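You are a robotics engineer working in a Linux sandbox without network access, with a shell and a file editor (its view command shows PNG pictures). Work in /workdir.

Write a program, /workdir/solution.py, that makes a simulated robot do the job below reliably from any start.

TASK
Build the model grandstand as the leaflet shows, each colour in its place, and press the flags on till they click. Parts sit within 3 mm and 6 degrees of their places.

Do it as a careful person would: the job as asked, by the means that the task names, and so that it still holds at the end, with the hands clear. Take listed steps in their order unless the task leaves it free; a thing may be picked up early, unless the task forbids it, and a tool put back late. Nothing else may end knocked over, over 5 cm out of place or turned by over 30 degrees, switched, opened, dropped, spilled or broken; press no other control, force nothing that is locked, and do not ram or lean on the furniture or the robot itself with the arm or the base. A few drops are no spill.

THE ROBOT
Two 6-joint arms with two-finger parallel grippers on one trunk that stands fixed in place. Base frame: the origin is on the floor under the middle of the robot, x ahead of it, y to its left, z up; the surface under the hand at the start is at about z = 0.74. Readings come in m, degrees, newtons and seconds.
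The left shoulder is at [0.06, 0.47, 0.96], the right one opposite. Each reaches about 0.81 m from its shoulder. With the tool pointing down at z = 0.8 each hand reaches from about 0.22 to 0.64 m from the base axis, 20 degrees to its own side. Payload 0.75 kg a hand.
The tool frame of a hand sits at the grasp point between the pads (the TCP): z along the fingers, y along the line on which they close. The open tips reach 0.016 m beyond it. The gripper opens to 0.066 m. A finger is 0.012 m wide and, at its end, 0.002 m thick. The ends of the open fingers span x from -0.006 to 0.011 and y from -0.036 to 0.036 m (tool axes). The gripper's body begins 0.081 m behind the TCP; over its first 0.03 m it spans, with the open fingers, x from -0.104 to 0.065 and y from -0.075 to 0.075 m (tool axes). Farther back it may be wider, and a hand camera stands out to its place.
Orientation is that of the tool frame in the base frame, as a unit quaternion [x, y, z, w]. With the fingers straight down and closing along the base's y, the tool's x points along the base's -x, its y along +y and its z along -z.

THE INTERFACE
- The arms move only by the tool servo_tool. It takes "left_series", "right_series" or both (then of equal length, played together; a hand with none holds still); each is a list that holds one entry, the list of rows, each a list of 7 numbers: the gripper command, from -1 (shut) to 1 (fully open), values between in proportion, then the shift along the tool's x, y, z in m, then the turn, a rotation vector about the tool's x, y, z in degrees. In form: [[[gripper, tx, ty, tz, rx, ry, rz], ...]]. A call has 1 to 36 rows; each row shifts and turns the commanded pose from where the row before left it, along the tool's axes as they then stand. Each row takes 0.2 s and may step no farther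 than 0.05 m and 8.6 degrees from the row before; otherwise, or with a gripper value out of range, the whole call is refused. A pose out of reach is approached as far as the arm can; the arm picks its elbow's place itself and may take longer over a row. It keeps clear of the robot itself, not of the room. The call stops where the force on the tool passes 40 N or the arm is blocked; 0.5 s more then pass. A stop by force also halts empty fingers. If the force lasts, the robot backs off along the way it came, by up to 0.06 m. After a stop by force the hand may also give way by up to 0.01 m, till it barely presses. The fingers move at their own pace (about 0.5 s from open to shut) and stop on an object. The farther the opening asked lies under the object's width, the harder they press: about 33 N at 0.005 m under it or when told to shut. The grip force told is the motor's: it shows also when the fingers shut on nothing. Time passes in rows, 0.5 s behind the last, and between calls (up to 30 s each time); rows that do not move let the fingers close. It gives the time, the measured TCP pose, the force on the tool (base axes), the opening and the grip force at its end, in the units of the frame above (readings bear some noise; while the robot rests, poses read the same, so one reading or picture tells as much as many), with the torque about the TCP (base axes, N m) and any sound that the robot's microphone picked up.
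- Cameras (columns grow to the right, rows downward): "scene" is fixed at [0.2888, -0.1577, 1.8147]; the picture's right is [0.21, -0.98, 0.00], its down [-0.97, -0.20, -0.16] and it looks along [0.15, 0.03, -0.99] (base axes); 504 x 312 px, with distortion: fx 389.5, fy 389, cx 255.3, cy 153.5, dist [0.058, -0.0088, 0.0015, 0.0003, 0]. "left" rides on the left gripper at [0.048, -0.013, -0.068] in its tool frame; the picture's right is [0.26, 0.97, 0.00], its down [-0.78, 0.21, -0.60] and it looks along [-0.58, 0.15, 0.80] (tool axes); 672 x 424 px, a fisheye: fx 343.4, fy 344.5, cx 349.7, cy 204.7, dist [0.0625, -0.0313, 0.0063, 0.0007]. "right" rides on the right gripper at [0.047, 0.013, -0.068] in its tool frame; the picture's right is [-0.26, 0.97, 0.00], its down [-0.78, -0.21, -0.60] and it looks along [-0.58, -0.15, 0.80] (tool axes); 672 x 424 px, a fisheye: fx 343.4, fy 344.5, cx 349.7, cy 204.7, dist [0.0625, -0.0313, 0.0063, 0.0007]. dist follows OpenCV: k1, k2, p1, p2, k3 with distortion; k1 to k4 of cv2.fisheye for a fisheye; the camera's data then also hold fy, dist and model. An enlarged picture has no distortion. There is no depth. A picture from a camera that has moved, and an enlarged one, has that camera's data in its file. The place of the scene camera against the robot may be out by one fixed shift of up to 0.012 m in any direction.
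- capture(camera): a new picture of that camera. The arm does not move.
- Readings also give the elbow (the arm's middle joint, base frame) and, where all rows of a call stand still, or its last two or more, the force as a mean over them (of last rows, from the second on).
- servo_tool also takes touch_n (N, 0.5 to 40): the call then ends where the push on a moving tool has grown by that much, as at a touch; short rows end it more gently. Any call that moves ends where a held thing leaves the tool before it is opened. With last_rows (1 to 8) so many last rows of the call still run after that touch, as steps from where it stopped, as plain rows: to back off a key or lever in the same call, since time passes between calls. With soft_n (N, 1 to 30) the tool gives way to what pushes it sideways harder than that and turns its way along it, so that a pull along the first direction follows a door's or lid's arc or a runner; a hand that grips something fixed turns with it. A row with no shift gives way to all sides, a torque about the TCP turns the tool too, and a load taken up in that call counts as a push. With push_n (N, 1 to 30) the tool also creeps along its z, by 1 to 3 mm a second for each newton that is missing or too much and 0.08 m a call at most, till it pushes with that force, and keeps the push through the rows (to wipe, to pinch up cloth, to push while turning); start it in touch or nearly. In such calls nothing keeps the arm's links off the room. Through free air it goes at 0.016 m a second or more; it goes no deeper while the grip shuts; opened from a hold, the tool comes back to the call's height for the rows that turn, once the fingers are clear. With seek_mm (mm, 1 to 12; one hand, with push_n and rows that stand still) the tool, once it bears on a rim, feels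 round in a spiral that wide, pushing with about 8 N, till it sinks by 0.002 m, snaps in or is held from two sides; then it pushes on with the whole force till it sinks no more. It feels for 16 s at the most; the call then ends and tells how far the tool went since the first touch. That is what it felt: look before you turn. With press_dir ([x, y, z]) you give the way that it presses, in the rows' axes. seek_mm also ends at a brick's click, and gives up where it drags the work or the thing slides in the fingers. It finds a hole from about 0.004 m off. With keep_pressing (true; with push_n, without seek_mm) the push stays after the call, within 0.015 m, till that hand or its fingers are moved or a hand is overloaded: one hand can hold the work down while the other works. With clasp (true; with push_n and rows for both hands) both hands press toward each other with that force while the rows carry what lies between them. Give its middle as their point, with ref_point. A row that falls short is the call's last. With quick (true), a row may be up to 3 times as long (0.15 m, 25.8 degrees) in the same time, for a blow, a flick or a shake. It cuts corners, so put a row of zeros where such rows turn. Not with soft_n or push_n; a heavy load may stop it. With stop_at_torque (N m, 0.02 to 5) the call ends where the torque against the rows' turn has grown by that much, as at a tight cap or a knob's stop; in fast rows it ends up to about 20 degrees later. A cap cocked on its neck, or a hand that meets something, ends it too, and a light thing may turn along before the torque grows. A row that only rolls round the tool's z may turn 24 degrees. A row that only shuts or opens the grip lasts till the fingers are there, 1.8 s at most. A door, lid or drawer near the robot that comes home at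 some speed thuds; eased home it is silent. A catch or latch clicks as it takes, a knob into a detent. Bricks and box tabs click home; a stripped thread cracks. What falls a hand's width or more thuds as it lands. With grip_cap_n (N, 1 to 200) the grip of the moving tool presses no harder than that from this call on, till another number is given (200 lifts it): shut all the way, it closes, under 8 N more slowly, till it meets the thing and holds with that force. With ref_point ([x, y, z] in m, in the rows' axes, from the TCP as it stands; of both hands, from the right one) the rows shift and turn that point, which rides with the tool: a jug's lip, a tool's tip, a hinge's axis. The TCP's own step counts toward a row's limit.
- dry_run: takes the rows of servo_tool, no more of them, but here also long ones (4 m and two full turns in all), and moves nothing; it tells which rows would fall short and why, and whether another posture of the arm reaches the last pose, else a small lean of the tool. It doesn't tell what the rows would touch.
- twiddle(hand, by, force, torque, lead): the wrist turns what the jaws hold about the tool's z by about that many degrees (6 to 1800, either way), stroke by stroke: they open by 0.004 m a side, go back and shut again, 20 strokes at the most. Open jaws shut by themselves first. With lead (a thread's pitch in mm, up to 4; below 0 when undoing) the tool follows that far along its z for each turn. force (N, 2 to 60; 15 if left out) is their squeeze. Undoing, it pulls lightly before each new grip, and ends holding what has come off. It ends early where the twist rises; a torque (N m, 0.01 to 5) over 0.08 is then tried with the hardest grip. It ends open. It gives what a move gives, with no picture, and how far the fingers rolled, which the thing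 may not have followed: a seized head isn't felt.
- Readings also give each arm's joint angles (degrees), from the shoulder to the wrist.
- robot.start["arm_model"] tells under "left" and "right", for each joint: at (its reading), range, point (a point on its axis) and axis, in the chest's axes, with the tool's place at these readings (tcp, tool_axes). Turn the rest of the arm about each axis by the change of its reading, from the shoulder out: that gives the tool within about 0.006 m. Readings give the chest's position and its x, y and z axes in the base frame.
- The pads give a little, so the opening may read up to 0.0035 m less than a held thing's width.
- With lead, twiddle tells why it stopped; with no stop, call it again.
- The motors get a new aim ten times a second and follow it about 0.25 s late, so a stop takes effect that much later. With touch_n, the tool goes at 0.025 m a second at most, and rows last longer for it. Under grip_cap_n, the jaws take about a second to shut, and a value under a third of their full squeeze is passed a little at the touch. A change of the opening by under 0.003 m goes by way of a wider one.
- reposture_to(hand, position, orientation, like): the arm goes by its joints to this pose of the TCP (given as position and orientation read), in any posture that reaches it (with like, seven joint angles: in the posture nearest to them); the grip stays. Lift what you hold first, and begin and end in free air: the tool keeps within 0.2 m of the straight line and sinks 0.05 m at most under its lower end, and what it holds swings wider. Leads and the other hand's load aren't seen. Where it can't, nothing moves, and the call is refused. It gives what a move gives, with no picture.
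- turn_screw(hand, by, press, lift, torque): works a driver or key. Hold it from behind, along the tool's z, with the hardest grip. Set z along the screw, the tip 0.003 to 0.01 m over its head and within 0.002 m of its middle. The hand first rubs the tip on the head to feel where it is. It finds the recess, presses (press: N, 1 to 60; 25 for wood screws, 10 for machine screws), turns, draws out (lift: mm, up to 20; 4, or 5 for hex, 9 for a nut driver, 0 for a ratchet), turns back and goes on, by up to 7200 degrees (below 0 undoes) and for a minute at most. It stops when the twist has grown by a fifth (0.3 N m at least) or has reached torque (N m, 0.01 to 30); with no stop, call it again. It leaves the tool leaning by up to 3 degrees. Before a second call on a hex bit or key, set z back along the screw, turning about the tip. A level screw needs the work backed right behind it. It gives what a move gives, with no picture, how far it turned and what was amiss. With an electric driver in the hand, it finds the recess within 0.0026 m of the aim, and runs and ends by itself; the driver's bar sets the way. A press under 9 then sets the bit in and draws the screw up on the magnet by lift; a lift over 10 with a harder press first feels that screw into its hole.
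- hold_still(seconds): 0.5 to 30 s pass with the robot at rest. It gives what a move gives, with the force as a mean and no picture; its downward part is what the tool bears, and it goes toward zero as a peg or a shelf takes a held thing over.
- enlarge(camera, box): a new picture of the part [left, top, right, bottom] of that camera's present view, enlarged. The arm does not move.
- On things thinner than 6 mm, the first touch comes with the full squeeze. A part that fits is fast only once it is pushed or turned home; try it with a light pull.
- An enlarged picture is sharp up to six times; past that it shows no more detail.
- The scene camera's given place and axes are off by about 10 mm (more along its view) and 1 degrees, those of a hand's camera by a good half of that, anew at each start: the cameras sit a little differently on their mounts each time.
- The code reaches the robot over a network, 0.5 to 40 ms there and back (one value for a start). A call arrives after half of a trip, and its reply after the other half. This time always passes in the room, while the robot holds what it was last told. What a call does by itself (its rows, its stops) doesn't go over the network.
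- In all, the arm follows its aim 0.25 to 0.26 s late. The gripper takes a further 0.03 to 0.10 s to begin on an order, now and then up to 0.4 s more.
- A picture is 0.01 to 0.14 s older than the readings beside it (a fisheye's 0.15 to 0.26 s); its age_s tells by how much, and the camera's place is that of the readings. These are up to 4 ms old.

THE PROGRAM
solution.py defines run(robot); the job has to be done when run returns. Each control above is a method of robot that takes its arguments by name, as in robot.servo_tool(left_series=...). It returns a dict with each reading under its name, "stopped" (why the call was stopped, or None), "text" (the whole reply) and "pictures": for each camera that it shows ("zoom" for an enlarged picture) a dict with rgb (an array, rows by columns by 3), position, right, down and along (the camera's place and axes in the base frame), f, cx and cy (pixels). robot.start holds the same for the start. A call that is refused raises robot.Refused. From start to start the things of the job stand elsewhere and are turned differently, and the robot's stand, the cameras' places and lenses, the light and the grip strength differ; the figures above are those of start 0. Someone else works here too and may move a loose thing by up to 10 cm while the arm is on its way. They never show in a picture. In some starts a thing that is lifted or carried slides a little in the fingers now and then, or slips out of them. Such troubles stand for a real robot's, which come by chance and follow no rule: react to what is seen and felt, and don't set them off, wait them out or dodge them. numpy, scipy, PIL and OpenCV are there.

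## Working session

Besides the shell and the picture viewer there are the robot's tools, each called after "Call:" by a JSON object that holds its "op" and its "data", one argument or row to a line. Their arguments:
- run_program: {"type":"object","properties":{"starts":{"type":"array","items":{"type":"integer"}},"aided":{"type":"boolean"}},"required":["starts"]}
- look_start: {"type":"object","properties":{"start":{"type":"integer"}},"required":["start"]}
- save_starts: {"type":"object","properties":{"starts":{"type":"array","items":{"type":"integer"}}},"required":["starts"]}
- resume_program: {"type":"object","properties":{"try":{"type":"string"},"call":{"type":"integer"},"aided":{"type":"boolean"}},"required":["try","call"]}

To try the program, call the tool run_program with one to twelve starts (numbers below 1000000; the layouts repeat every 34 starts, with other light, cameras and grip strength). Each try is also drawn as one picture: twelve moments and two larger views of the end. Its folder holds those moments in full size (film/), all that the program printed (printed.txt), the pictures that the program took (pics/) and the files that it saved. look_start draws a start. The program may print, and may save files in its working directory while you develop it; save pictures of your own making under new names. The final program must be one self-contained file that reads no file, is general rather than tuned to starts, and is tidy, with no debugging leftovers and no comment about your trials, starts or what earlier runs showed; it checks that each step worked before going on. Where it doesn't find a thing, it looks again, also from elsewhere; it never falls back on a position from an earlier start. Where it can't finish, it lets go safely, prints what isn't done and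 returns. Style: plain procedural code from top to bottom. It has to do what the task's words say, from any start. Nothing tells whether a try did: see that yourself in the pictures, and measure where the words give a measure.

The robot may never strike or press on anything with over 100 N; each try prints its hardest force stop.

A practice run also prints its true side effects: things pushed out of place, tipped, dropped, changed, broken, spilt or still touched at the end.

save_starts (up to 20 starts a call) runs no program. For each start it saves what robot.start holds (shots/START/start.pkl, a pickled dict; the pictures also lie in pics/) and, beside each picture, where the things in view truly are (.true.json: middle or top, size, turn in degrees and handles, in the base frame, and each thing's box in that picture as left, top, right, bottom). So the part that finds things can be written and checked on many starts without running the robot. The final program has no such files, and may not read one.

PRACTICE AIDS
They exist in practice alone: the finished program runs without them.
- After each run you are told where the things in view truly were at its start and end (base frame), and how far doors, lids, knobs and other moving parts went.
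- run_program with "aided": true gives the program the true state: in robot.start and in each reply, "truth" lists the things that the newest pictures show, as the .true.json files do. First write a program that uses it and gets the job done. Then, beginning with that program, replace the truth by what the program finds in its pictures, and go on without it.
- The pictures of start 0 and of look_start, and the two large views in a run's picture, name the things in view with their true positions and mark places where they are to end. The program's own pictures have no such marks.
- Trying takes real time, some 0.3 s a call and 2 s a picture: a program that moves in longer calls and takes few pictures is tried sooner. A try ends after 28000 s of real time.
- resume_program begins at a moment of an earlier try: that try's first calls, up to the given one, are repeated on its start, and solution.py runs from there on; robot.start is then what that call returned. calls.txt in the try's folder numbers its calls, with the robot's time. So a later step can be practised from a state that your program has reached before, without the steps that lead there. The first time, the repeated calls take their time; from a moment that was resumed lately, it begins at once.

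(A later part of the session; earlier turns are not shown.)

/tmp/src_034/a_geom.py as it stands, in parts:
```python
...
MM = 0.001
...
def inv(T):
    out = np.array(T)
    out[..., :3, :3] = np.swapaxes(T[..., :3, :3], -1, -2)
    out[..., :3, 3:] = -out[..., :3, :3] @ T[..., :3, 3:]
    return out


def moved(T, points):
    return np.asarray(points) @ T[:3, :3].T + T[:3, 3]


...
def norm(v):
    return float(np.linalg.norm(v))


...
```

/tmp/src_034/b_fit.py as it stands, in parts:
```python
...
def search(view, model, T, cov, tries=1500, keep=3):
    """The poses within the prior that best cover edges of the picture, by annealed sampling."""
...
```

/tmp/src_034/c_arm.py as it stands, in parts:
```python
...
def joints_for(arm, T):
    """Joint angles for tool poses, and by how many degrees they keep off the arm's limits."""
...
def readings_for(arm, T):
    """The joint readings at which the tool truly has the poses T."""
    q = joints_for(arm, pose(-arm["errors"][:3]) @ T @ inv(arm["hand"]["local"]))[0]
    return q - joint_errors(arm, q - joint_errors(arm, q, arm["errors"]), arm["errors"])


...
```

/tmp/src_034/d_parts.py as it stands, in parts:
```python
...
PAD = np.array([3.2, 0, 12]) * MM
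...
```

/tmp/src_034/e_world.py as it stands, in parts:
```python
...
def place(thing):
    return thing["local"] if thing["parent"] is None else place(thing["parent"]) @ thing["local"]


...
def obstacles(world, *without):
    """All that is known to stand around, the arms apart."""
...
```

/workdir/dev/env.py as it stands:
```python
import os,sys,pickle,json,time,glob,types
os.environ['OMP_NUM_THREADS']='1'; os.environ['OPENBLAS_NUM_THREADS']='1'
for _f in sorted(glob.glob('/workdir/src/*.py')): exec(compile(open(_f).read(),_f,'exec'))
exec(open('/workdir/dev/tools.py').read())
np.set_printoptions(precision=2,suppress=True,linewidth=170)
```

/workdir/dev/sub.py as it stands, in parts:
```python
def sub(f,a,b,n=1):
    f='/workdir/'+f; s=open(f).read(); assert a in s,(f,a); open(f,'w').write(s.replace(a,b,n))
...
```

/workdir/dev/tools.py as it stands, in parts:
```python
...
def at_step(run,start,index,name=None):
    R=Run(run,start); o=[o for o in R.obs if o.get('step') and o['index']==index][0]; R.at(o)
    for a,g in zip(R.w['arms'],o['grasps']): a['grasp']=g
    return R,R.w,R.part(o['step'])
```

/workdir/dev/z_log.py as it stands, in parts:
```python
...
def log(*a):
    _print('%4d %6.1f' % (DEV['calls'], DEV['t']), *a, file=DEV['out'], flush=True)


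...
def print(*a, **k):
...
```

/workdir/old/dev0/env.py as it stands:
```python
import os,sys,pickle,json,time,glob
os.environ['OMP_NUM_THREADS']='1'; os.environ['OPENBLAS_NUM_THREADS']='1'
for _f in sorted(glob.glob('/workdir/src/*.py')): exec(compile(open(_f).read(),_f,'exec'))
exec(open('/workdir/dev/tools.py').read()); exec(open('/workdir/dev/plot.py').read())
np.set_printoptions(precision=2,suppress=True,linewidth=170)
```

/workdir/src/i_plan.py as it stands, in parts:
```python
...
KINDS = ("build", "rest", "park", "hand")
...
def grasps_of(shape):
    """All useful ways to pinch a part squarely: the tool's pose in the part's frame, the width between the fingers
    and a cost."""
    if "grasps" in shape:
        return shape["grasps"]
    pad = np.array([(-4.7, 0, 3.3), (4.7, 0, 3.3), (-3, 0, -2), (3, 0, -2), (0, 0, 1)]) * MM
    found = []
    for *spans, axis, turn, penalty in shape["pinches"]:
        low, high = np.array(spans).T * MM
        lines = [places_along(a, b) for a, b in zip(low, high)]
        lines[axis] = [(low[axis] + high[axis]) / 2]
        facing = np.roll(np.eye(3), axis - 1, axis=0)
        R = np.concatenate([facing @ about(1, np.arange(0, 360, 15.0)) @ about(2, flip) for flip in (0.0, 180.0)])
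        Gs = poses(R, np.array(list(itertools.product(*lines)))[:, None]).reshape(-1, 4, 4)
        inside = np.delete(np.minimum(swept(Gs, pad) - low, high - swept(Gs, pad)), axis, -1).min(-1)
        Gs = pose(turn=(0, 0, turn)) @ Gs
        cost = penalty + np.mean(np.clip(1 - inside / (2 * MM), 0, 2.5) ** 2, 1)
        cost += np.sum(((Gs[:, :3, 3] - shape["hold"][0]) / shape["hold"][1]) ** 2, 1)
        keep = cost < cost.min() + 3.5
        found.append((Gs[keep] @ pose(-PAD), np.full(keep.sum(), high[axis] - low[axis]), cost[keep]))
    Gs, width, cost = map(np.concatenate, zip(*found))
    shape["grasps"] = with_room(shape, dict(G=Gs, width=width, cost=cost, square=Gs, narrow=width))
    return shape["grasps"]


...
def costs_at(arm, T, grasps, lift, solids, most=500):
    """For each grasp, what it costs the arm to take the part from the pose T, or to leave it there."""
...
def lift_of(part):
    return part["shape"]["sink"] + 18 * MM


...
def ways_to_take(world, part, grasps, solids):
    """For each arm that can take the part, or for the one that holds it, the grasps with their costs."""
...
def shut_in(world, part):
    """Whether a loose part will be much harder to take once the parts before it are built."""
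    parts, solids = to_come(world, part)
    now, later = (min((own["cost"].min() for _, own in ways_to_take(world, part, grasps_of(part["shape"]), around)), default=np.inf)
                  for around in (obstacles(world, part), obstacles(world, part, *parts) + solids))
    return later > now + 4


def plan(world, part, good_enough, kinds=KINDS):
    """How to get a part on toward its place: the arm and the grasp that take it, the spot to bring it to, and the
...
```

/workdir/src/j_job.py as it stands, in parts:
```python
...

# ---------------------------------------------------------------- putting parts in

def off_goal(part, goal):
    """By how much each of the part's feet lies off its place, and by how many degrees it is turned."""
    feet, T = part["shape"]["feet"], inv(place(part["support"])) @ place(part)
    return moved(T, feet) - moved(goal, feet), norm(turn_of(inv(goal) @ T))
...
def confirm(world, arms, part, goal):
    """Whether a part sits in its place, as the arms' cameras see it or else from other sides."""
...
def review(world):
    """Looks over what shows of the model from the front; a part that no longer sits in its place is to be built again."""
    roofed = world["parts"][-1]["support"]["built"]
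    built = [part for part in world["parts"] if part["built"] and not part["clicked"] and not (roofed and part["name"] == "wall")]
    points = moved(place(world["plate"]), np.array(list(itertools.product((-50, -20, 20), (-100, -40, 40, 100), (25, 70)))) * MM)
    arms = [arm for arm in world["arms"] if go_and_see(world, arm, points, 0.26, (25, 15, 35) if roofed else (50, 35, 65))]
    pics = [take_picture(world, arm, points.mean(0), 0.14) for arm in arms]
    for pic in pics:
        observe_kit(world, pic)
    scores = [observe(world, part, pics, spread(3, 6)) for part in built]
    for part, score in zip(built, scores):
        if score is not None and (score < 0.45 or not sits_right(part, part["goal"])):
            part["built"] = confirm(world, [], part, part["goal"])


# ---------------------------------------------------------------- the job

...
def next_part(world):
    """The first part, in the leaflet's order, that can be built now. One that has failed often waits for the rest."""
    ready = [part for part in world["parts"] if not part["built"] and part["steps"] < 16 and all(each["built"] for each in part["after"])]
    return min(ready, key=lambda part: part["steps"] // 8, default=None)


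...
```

View /tmp/m.png

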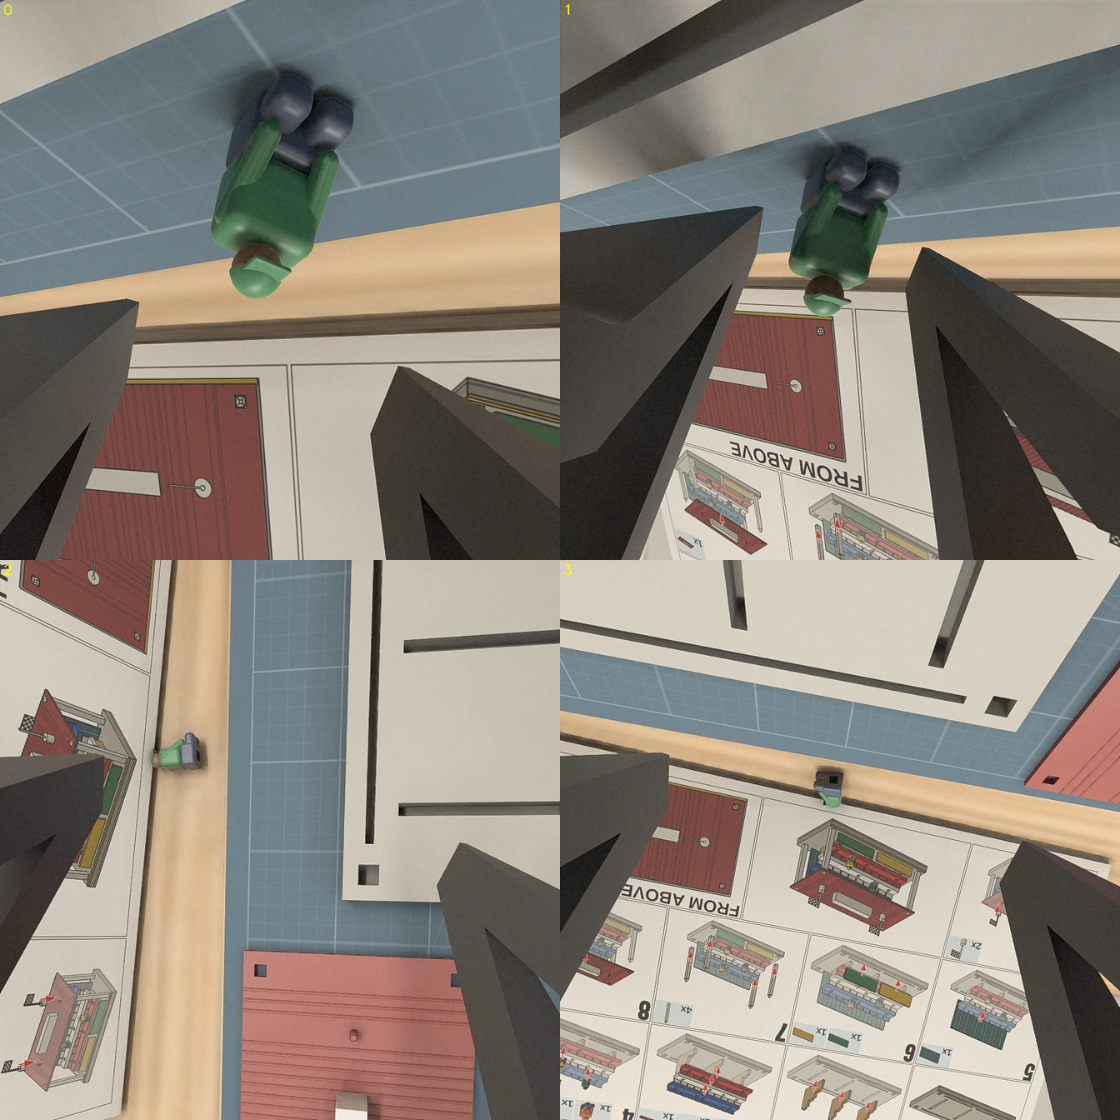

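```bash
cd /workdir && cat > /tmp/t.py <<'EOF'
exec(open('/workdir/dev/env.py').read())
for run,st,i in ((37,167,52),(34,65,44)):
  R,w,p=at_step(run,st,i)
  g=grasps_of(p['shape']); solids=obstacles(w,p)
  for arm in w['arms']:
    s=dict(arm,limits=arm['limits']+(-2.5,2.5))
    cost=g['cost']+costs_at(s,place(p),g,lift_of(p),solids)
    for i in np.argsort(cost)[:14]:
        if not np.isfinite(cost[i]): break
        G=g['G'][i]; z=(place(p)@G)[:3,2]
        print(arm['name'],'%.1f (%.1f)'%(cost[i],g['cost'][i]),moved(G,PAD)*1000,'w %.1f'%(g['width'][i]*1000),'y',G[:3,1],'tilt %d az %d'%(np.degrees(np.arccos(-z[2])),np.degrees(np.arctan2(z[1],z[0]))), joints_for(arm,place(p)@G)[1].round(1), readings_for(arm,place(p)@G), 'deep %.1f'%(16-1000*moved(inv(G),p['shape']['hold'][0])[2]))
EOF
python /tmp/t.py; python - <<'EOF'
import glob,re
for f in sorted(glob.glob('/workdir/runs/0[23]*_start*/log.txt')):
    L=open(f).read().split('\n'); last=None; first=True
    for l in L:
        if ' STEP ' in l: last=None; first=True
        if 'PLAN' in l and 'figure' in l and first: last=l
        m=re.search(r'fingers . 0.0 -> (\S+)',l)
        if m and first:
            first=False
            if last and ' w 16.4' in last: print(f[14:27],last[11:110],'->',m[1])
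EOF
```

```text
left 3.4 (0.6) [-1.5  0.  16.6] w 15.0 y [0. 1. 0.] tilt 45 az -60 -1.8 [ 33.63  69.83  38.63  33.68  35.61 -46.19] deep 0.4
left 3.5 (1.1) [-1.5  0.  18.1] w 15.0 y [0. 1. 0.] tilt 45 az -60 -1.6 [ 33.63  69.64  38.72  33.6   35.69 -46.1 ] deep -0.7
left 3.5 (0.6) [ 0.5  0.  16.6] w 15.0 y [0. 1. 0.] tilt 45 az -60 -2.4 [ 33.72  70.53  37.18  32.99  36.18 -45.33] deep 1.8
left 3.6 (1.0) [ 0.5  0.  18.1] w 15.0 y [0. 1. 0.] tilt 45 az -60 -2.2 [ 33.71  70.34  37.28  32.92  36.26 -45.24] deep 0.7
left 4.5 (0.5) [-1.5   0.   14.35] w 15.0 y [0. 1. 0.] tilt 45 az -60 -2.0 [ 33.63  70.12  38.48  33.8   35.49 -46.33] deep 2.0
left 5.4 (0.9) [-1.5  0.  12.1] w 15.0 y [0. 1. 0.] tilt 45 az -60 -2.3 [ 33.64  70.42  38.32  33.91  35.38 -46.47] deep 3.6
left 6.7 (4.7) [-0.97 -0.26 16.6 ] w 16.4 y [-0.26  0.97  0.  ] tilt 45 az -45 1.7 [ 37.31  66.11  46.21  14.12  24.55 -16.51] deep 0.8
left 6.8 (4.7) [ 0.   0.  16.6] w 16.4 y [-0.26  0.97  0.  ] tilt 45 az -45 1.4 [ 37.32  66.4   45.59  13.9   24.86 -16.26] deep 1.5
left 6.8 (5.1) [-0.97 -0.26 18.1 ] w 16.4 y [-0.26  0.97  0.  ] tilt 45 az -45 1.9 [ 37.31  65.92  46.29  14.05  24.66 -16.44] deep -0.3
left 7.0 (5.2) [ 0.   0.  18.1] w 16.4 y [-0.26  0.97  0.  ] tilt 45 az -45 1.6 [ 37.32  66.22  45.67  13.84  24.97 -16.2 ] deep 0.4
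left 7.2 (5.1) [ 0.97  0.26 16.6 ] w 16.4 y [-0.26  0.97  0.  ] tilt 45 az -45 1.1 [ 37.34  66.71  44.96  13.68  25.17 -16.02] deep 2.2
left 7.3 (5.5) [ 0.97  0.26 18.1 ] w 16.4 y [-0.26  0.97  0.  ] tilt 45 az -45 1.3 [ 37.33  66.52  45.04  13.62  25.28 -15.95] deep 1.1
left 7.4 (5.4) [-0.87 -0.5  16.6 ] w 16.4 y [-0.5   0.87  0.  ] tilt 45 az -30 1.5 [ 41.16  66.4   45.48 -18.93  25.62  27.27] deep 0.8
left 7.6 (5.9) [-0.87 -0.5  18.1 ] w 16.4 y [-0.5   0.87  0.  ] tilt 45 az -30 1.7 [ 41.16  66.21  45.56 -18.86  25.73  27.19] deep -0.3
left 3.7 (1.1) [-1.5  0.  18.1] w 15.0 y [0. 1. 0.] tilt 45 az -60 -2.4 [ 33.74  70.11  38.    33.53  35.66 -45.94] deep -0.7
left 6.8 (4.7) [-0.97 -0.26 16.6 ] w 16.4 y [-0.26  0.97  0.  ] tilt 45 az -45 1.0 [ 37.4   66.53  45.62  14.04  24.43 -16.4 ] deep 0.8
left 6.9 (4.7) [ 0.   0.  16.6] w 16.4 y [-0.26  0.97  0.  ] tilt 45 az -45 0.8 [ 37.42  66.83  44.99  13.82  24.74 -16.15] deep 1.5
left 6.9 (5.1) [-0.97 -0.26 18.1 ] w 16.4 y [-0.26  0.97  0.  ] tilt 45 az -45 1.2 [ 37.4   66.34  45.7   13.98  24.53 -16.33] deep -0.3
left 7.1 (5.2) [ 0.   0.  18.1] w 16.4 y [-0.26  0.97  0.  ] tilt 45 az -45 0.9 [ 37.42  66.64  45.07  13.76  24.85 -16.08] deep 0.4
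left 7.3 (5.1) [ 0.97  0.26 16.6 ] w 16.4 y [-0.26  0.97  0.  ] tilt 45 az -45 0.5 [ 37.43  67.14  44.35  13.6   25.06 -15.9 ] deep 2.2
left 7.4 (5.5) [ 0.97  0.26 18.1 ] w 16.4 y [-0.26  0.97  0.  ] tilt 45 az -45 0.7 [ 37.43  66.95  44.43  13.54  25.16 -15.84] deep 1.1
left 7.5 (5.4) [-0.87 -0.5  16.6 ] w 16.4 y [-0.5   0.87  0.  ] tilt 45 az -30 0.9 [ 41.24  66.83  44.88 -19.13  25.51  27.45] deep 0.8
left 7.7 (5.9) [-0.87 -0.5  18.1 ] w 16.4 y [-0.5   0.87  0.  ] tilt 45 az -30 1.1 [ 41.24  66.64  44.97 -19.05  25.61  27.37] deep -0.3
left 7.8 (4.5) [-0.97 -0.26 14.35] w 16.4 y [-0.26  0.97  0.  ] tilt 45 az -45 0.8 [ 37.41  66.81  45.49  14.13  24.28 -16.49] deep 2.4
left 7.9 (4.6) [ 0.    0.   14.35] w 16.4 y [-0.26  0.97  0.  ] tilt 45 az -45 0.5 [ 37.42  67.12  44.86  13.91  24.59 -16.24] deep 3.1
left 8.0 (5.8) [ 0.87  0.5  16.6 ] w 16.4 y [-0.5   0.87  0.  ] tilt 45 az -30 0.3 [ 41.2   67.45  43.59 -18.63  26.13  26.89] deep 2.2
left 8.1 (4.9) [ 0.97  0.26 14.35] w 16.4 y [-0.26  0.97  0.  ] tilt 45 az -45 0.2 [ 37.43  67.43  44.21  13.68  24.91 -15.99] deep 3.8
left 8.2 (6.3) [ 0.87  0.5  18.1 ] w 16.4 y [-0.5   0.87  0.  ] tilt 45 az -30 0.5 [ 41.2   67.26  43.68 -18.56  26.23  26.82] deep 1.1
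023_start10/l  PLAN green figure right 6.8 pad [ 0.   0.  16.6] w 16.4 tilt 30 az 168 build  -> 13.9
023_start5/lo  PLAN yellow figure right 9.1 pad [-0.97 -0.26 16.6 ] w 16.4 tilt 14 az -23 build  -> 13.9
026_start10/l  PLAN green figure right 6.9 pad [ 0.   0.  16.6] w 16.4 tilt 30 az 167 build   -> 13.9
029_start39/l  PLAN yellow figure right 10.4 pad [ 0.   0.  18.1] w 16.4 tilt 10 az -4 build   -> 16.8
029_start44/l  PLAN green figure right 6.9 pad [ 0.   0.  16.6] w 16.4 tilt 30 az 167 build   -> 14.0
031_start107/  PLAN yellow figure right 9.1 pad [-0.97 -0.26 14.35] w 16.4 tilt 14 az -21 build   -> 13.9
032_start20/l  PLAN green figure right 8.8 pad [-0.97  0.26 16.6 ] w 16.4 tilt 27 az -24 build   -> 14.3
032_start22/l  PLAN orange figure right 13.3 pad [ 0.   0.  18.1] w 16.4 tilt 15 az 50 rest [ 307. -302.  746.    -> 9.0
034_start65/l  PLAN green figure left 11.5 pad [-0.97 -0.26 16.6 ] w 16.4 tilt 45 az -45 rest [ 359.   81.  746.  -> 13.9
037_start141/  PLAN yellow figure right 10.5 pad [-0.87 -0.5  18.1 ] w 16.4 tilt 14 az -8 build   -> 16.8
037_start146/  PLAN green figure right 6.8 pad [ 0.   0.  16.6] w 16.4 tilt 30 az 168 build   -> 14.0
037_start167/  PLAN green figure left 11.4 pad [-0.97 -0.26 16.6 ] w 16.4 tilt 45 az -45 rest [ 357.   27.  746.  -> 0.0
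```

```bash
cd /workdir && awk '$1>=725 && $1<=800' runs/037_start140/log.txt | grep -v " fit " | cut -c1-170 | uniq
```

```text
 725 1227.4 PLAN roof left 2.0 pad [ 0.03 16.99 17.97] w 16.0 tilt 44 az -91 build  
 726 1233.1    drive l 22 free miss [-0.94  0.25 -3.16] 0.58 F [-4.4  5.4  0.3] w 15.1
 727 1237.1    drive r 14 free miss [-0.42  2.16 -4.18] 0.88 F [ 1.3 -1.5  3.5] w 65.9
 727 1237.1    fingers r 66.0 -> 65.9
 730 1238.6    drive l 1 free miss [-0.36  1.47 -5.37] 0.72 F [ 20.8 -21.3  -3.1] w 15.1
 731 1240.7    drive l 6 free miss [-1.44 -0.43 -0.54] 0.46 F [-16.8  16.1  -1.7] w 15.1
 733 1240.7    off roof [-2.14 -0.23 11.91  0.14  0.26 -0.17]
 734 1242.4    drive l 2 free miss [ 0.26  0.21 -0.81] 0.24 F [-15.1  16.2  -1.1] w 15.1
 735 1244.3    drive l 5 CONTACT miss [-0.14 -1.13  3.91] 0.51 F [-11.   11.5   2.4] w 15.1
 737 1244.3    off roof [-0.34 -1.45  8.58  0.06 -0.07 -0.32]
 737 1244.3    RIM roof 0.0 [-0.36 -1.46  8.59  0.06 -0.07 -0.32]
 738 1246.9    drive l 6 CONTACT miss [ 0.89 -1.91  4.75] 0.93 F [ 14.3 -14.    6.4] w 15.1
 740 1246.9    off roof [ 1.09 -0.87  8.59  0.03 -0.11  0.1 ]
 740 1246.9    RIM roof 0.0 [ 1.08 -0.87  8.6   0.03 -0.12  0.1 ]
 741 1249.6    drive l 7 CONTACT miss [ 0.77 -1.37  5.27] 0.96 F [ 6.1 -5.2  6.7] w 15.1
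 743 1249.6    off roof [ 0.41  0.02  8.56 -0.06 -0.15  0.07]
 744 1252.3    drive l 7 CONTACT miss [ 0.65 -1.01  5.7 ] 1.10 F [ 7.2 -7.   5.9] w 15.1
 746 1252.3    off roof [ 0.07  0.3   8.58 -0.04 -0.16  0.15]
 747 1254.3    drive l 3 CONTACT miss [-1.3   1.22 -4.74] 0.66 F [ 1.8 -2.5 -7.3] w 15.1
 749 1254.3    off roof [-1.38  1.86 16.04  0.53  0.16 -0.03]
 750 1255.8    drive l 1 free miss [ 0.38  1.22 -2.77] 0.19 F [ 19.5 -20.1  -3.9] w 15.1
 751 1257.7    drive l 5 free miss [-0.39  0.7  -0.64] 0.30 F [-14.8  13.6  -0.3] w 15.1
 753 1257.7    off roof [-0.37  0.64 12.11  0.1  -0.05 -0.1 ]
 754 1260.2    drive l 6 CONTACT miss [ 0.02 -0.97  3.92] 0.84 F [-8.1  7.6  3.3] w 15.1
 756 1260.2    off roof [-0.11 -0.63  8.63 -0.   -0.16  0.01]
 757 1262.5    drive l 5 CONTACT miss [ 0.23 -1.26  1.2 ] 0.57 F [ 6.7 -6.9  4. ] w 15.1
 759 1262.5    off roof [ 0.21 -0.44  4.39  1.96  0.34  0.3 ]
 760 1266.5    drive l 13 CONTACT miss [-0.23 -0.29  2.17] 0.37 F [ 3.3 -2.6  3.4] w 15.1
 762 1266.5    off roof [-0.2   0.86  4.7   1.8   0.5   0.31]
 763 1270.4    drive l 13 CONTACT miss [ 0.37 -0.46  5.77] 0.54 F [-4.5  4.9  4.8] w 15.1
 765 1270.4    off roof [ 0.34 -0.22  8.73 -0.1  -0.17  0.16]
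 766 1272.4    drive l 3 CONTACT miss [-0.29  0.33 -4.29] 0.33 F [ 6.9 -6.2 -6.2] w 15.1
 766 1272.4 TROUBLE the roof doesn't go in
 768 1274.9    drive l 3 CONTACT miss [-0.01  1.22 -2.53] 0.42 F [ 0.5 -1.1 -7.5] w 15.1
 768 1274.9 STEP roof
 768 1274.9 PLAN roof left 1.1 pad [ 0.02 16.77 17.89] w 16.0 tilt 53 az -89 build  
 769 1278.7    drive r 14 free miss [-2.56 -2.33  0.25] 0.39 F [ 1.   1.2 -4.7] w 65.9
 770 1280.0    drive l 2 free miss [0.18 0.47 1.19] 0.31 F [-2.8  2.7  1.8] w 15.1
 771 1284.6    drive r 16 free miss [-0.72 -3.85  1.76] 0.50 F [-14.9  -0.7  -0.3] w 65.9
 771 1284.6    fingers r 66.0 -> 65.9
 774 1286.6    drive l 2 free miss [ 0.67 -0.92  3.06] 0.47 F [ 0.9 -0.3  2.5] w 15.1
 775 1289.2    drive l 8 free miss [-0.05 -0.76  0.28] 0.22 F [-10.8  10.2   0.5] w 15.1
 777 1289.2    off roof [ 0.02 -1.03 12.54 -0.2   0.21  0.  ]
 778 1292.5    drive l 7 CONTACT miss [-0.86  1.07 -2.02] 0.45 F [-6.7  7.3  1.6] w 15.1
 780 1292.5    off roof [-1.52  1.28  2.46  0.28  0.18 -0.29]
 781 1295.0    drive l 3 CONTACT miss [0.16 0.16 1.7 ] 0.09 F [-12.4  13.2   3.1] w 15.1
 783 1295.0    off roof [ 0.35  0.26 -0.52 -0.04  0.04  0.07]
 784 1297.1    drive l 1 CONTACT miss [ 0.1 -0.1  0.1] 0.00 F [ 1.1 -0.9 -2.3] w 15.1
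 785 1298.1    fingers l 36.0 -> 36.2
 786 1300.7    drive l 8 free miss [ 1.04 -0.48  1.39] 0.60 F [ 13.6 -14.5  -4.6] w 36.2
 788 1300.7    off roof [ 0.76  0.05 -0.48 -0.01 -0.02  0.13]
 788 1300.7 STEP left flag
 788 1300.7 PLAN left flag right 2.2 pad [ 0.  0. 10.] w 13.0 tilt 14 az -152 build  
 789 1307.8    drive l 25 free miss [ 0.94 -1.85  4.42] 0.68 F [ 7.6 -3.1  2.7] w 36.2
 790 1308.8    fingers r 33.0 -> 32.8
 791 1313.8    drive r 20 free miss [ 1.68  1.35 -0.23] 0.72 F [ 1.2 -0.7  4.1] w 32.8
 795 1316.3    drive r 1 free miss [1.93 1.12 1.45] 0.48 F [ 8.3  3.  -4.7] w 32.8
 796 1317.4    drive r 1 free miss [-0.1   0.27 -0.21] 0.17 F [-1.9  1.2 -2.4] w 32.8
 797 1320.5    drive r 11 free miss [-0.52 -0.49 -0.24] 0.36 F [1.3 0.3 3.5] w 32.8
 799 1321.7    fingers r 0.0 -> 11.3
 800 1323.8    drive r 6 CONTACT miss [3.78 0.72 0.76] 0.91 F [ 2.  -0.9 -6.1] w 11.3
```

```bash
cd /workdir && grep -l "didn't click" runs/0[23]*/printed.txt 2>/dev/null | grep -v 024_; cat > /tmp/e2.py <<'EOF'
exec(open('/workdir/dev/sub.py').read())
sub('src/j_job.py', '''    """Looks over what shows of the model from the front; a part that no longer sits in its place is to be built again."""
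    roofed = world["parts"][-1]["support"]["built"]
    built = [part for part in world["parts"] if part["built"] and not part["clicked"] and not (roofed and part["name"] == "wall")]
''', '''    """Looks over what shows of the model from the front. A part that no longer sits in its place is to be built
    again, unless the roof shuts it in."""
    roof = world["parts"][-1]["support"]
    hidden, slopes = (("frame", "wall"), (25, 15, 35)) if roof["built"] else (("frame",), (50, 35, 65))
    built = [part for part in world["parts"] if part["built"] and not part["clicked"] and not part["name"].endswith(hidden)]
''')
sub('src/j_job.py', '''points, 0.26, (25, 15, 35) if roofed else (50, 35, 65))]''', '''points, 0.26, slopes)]''')
sub('src/j_job.py', '''            part["built"] = confirm(world, [], part, part["goal"])
''', '''            part["built"] = confirm(world, [], part, part["goal"])
    for part in roof["after"] if roof["built"] else []:
        part["steps"] = MOST_STEPS
''')
sub('src/j_job.py', '''part["steps"] < 16 and''', '''part["steps"] < MOST_STEPS and''')
sub('src/j_job.py', '''key=lambda part: part["steps"] // 8''', '''key=lambda part: 2 * part["steps"] // MOST_STEPS''')
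sub('src/j_job.py', '''# ---------------------------------------------------------------- putting parts in
''', '''# ---------------------------------------------------------------- putting parts in

MOST_STEPS = 16

''')
sub('src/i_plan.py', '''    """All useful ways to pinch a part squarely: the tool's pose in the part's frame, the width between the fingers
    and a cost."""''', '''    """All useful ways to pinch a part squarely: the tool's pose in the part's frame, the width between the fingers
    and a cost. A pinch across the corners has to reach well round the part, or it squeezes the part out."""''')
sub('src/i_plan.py', '''        cost += np.sum(((Gs[:, :3, 3] - shape["hold"][0]) / shape["hold"][1]) ** 2, 1)
''', '''        cost += np.sum(((Gs[:, :3, 3] - shape["hold"][0]) / shape["hold"][1]) ** 2, 1)
        short = np.sum((shape["hold"][0] - Gs[:, :3, 3]) * Gs[:, :3, 2], 1).clip(0) / MM
        cost += (turn % 90 != 0) * short * np.linalg.norm(Gs[:, :2, 2], axis=1)
''')
sub('src/i_plan.py', '''    now, later = (min((own["cost"].min() for _, own in ways_to_take(world, part, grasps_of(part["shape"]), around)), default=np.inf)
                  for around in (obstacles(world, part), obstacles(world, part, *parts) + solids))
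    return later > now + 4
''', '''    for kind in (grasps_of, slanted_grasps):
        now, later = (min((own["cost"].min() for _, own in ways_to_take(world, part, kind(part["shape"]), around)), default=np.inf)
                      for around in (obstacles(world, part), obstacles(world, part, *parts) + solids))
        if np.isfinite(now):
            break
    return later > now + 4
''')
EOF
python /tmp/e2.py; cat > /tmp/t.py <<'EOF'
exec(open('/workdir/dev/env.py').read())
def show(s,p):
    if 'grasp' not in s: return print('   NONE')
    g=s['grasp']; z=(place(p)@g['G'])[:3,2]
    print('  ',p['name'],s['arm']['name'],'%.1f'%s['cost'],moved(g['G'],PAD)*1000,'w %.1f'%(g['width']*1000),'tilt %d az %d'%(np.degrees(np.arccos(-z[2])),np.degrees(np.arctan2(z[1],z[0]))),s['kind'])
import re
for run,st,name in ((37,167,'green figure'),(34,65,'green figure'),(37,146,'green figure'),(37,141,'yellow figure'),(32,20,'green figure'),(32,22,'orange figure'),(31,107,'yellow figure')):
    L=open('/workdir/runs/%03d_start%d/log.txt'%(run,st)).read().split('\n')
    i=int(next(l for l in L if 'STEP '+name in l).split()[0])
    R,w,p=at_step(run,st,i); print(run,st,i,next(l for l in L if 'PLAN '+name in l)[12:110])
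    show(plan(w,p,7,['rest'] if i<80 else KINDS),p)
EOF
python /tmp/t.py
```

```text
37 167 52 PLAN green figure left 11.4 pad [-0.97 -0.26 16.6 ] w 16.4 tilt 45 az -45 rest [ 357.   27.  746. 
   green figure left 13.2 [ 0.97  0.26 14.35] w 16.4 tilt 45 az -45 rest
34 65 44 PLAN green figure left 11.5 pad [-0.97 -0.26 16.6 ] w 16.4 tilt 45 az -45 rest [ 359.   81.  746. 
   green figure left 13.1 [ 0.97  0.26 14.35] w 16.4 tilt 45 az -45 rest
37 146 358 PLAN green figure right 6.8 pad [ 0.   0.  16.6] w 16.4 tilt 30 az 168 build  
   green figure right 4.8 [ 0.5   0.   14.35] w 15.0 tilt 0 az 109 rest
37 141 261 PLAN yellow figure right 10.5 pad [-0.87 -0.5  18.1 ] w 16.4 tilt 14 az -8 build  
   yellow figure right 11.6 [-0.87 -0.5  18.1 ] w 16.4 tilt 14 az -8 build
32 20 337 PLAN green figure right 8.8 pad [-0.97  0.26 16.6 ] w 16.4 tilt 27 az -24 build  
   green figure right 9.6 [-0.97  0.26 14.35] w 16.4 tilt 27 az -24 build
32 22 422 PLAN orange figure right 13.3 pad [ 0.   0.  18.1] w 16.4 tilt 15 az 50 rest [ 307. -302.  746.   
   orange figure right 14.4 [ 0.   0.  18.1] w 16.4 tilt 15 az 50 rest
31 107 249 PLAN yellow figure right 9.1 pad [-0.97 -0.26 14.35] w 16.4 tilt 14 az -21 build  
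   yellow figure right 9.2 [-0.97 -0.26 14.35] w 16.4 tilt 14 az -21 build
```

```bash
cd /workdir && ls && cat mk.sh && wc -l src/*.py && ls runs | tail -15
```

```text
dev
mk.sh
mm.py
montage.py
old
pics
runs
shots
solution.py
src
start0
#!/bin/sh
# mk.sh            -> final file;  mk.sh dev [experiment] -> with logging
cd /workdir
if [ "$1" = dev ]; then cat src/*.py dev/z_log.py $2 > solution.py; else cat src/*.py > solution.py; fi
python -c "import ast;ast.parse(open('/workdir/solution.py').read())" && wc -l solution.py
   274 src/a_geom.py
   180 src/b_fit.py
   108 src/c_arm.py
   179 src/d_parts.py
   325 src/e_world.py
   131 src/f_room.py
   109 src/g_move.py
   282 src/h_find.py
   206 src/h_hunt.py
   301 src/i_plan.py
   485 src/j_job.py
  2580 total
034_start82
035_start65
036_start65
037_start138
037_start139
037_start140
037_start141
037_start143
037_start144
037_start145
037_start146
037_start147
037_start151
037_start152
037_start167
```

```bash
cd /workdir && ./mk.sh dev && cp -r src /tmp/src_038 && cat dev/z_log.py | head -80
```

```text
2747 solution.py


# ======== development logging
import pickle, time, traceback, os
_print = print
np.set_printoptions(precision=2, suppress=True, linewidth=200)
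class Stream:
    f = None

    def append(self, o):
        self.f = self.f or open('obs.pkl', 'wb')
        pickle.dump(o, self.f); self.f.flush()


DEV = dict(calls=0, obs=Stream(), moves=[], out=None, t=0.0, world=None, t0=time.process_time())


def log(*a):
    _print('%4d %6.1f' % (DEV['calls'], DEV['t']), *a, file=DEV['out'], flush=True)


def tw(T):
    return twist_of(T) * np.r_[[1000] * 3, [57.3] * 3]


class Cap(BaseException):
    pass


class Spy:
    def __init__(self, robot):
        self.robot, self.start = robot, robot.start
        self.Refused = robot.Refused

    def __getattr__(self, name):
        def call(**k):
            if DEV['calls'] > DEV.get('cap', 1350):
                raise Cap()
            r = getattr(self.robot, name)(**k)
            DEV['calls'] += 1
            DEV['t'] = r.get('t', DEV['t']) or DEV['t']
            for p in (r.get('pictures') or {}).values():
                p['index'] = DEV['calls']
            if name == 'servo_tool':
                n = [x for x in k if x.endswith('series')][0][:-7]
                DEV['moves'].append((DEV['calls'], n, len(k[n + '_series'][0]), r[n + '_position'], r[n + '_ft_force'], r[n + '_width'], r['text']))
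                words = [l for l in r['text'].split('\n') if not l.startswith(('left_', 'right_', 't:', 'chest')) and 'allow a turn' not in l]
                if r['stopped'] or any(w in r['text'] for w in ('heard', 'short')):
                    log('REPLY', n, r['stopped'], ' | '.join(words)[:300])
            return r
        return call


def state(world, full=False):
    keys = ('local', 'known', 'built', 'errors', 'lag', 'lag doubt', 'grip', 'width', 'joints', 'reading', 'command', 'white', 'gain', 'clicked', 'steps', 'goal', 'lay')
    idx = lambda t: None if t is None else [t is o for o in world['things']].index(True)
    out = [dict({k: (t[k].copy() if k == 'lag doubt' else t[k]) for k in keys if k in t and (full or k != 'gain')}, parent=idx(t['parent']), **({'held': idx(t['held'])} if 'held' in t else {})) for t in world['things']]
    return out, world['cov'].astype(np.float64 if full else np.float32) if full else None


def restore(world, st):
    for t, s in zip(world['things'], st[0]):
        t.update(s)
        for k in ('parent', 'held'):
            if k in s:
                t[k] = None if s[k] is None else world['things'][s[k]]
    if st[1] is not None:
        world['cov'] = st[1].astype(float)


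def wrap(name, after=None, before=None):
    f = globals()[name]

    def g(*a, **k):
        if before: before(*a, **k)
        r = f(*a, **k)
        if after: after(r, *a, **k)
        return r
    globals()[name] = g
```

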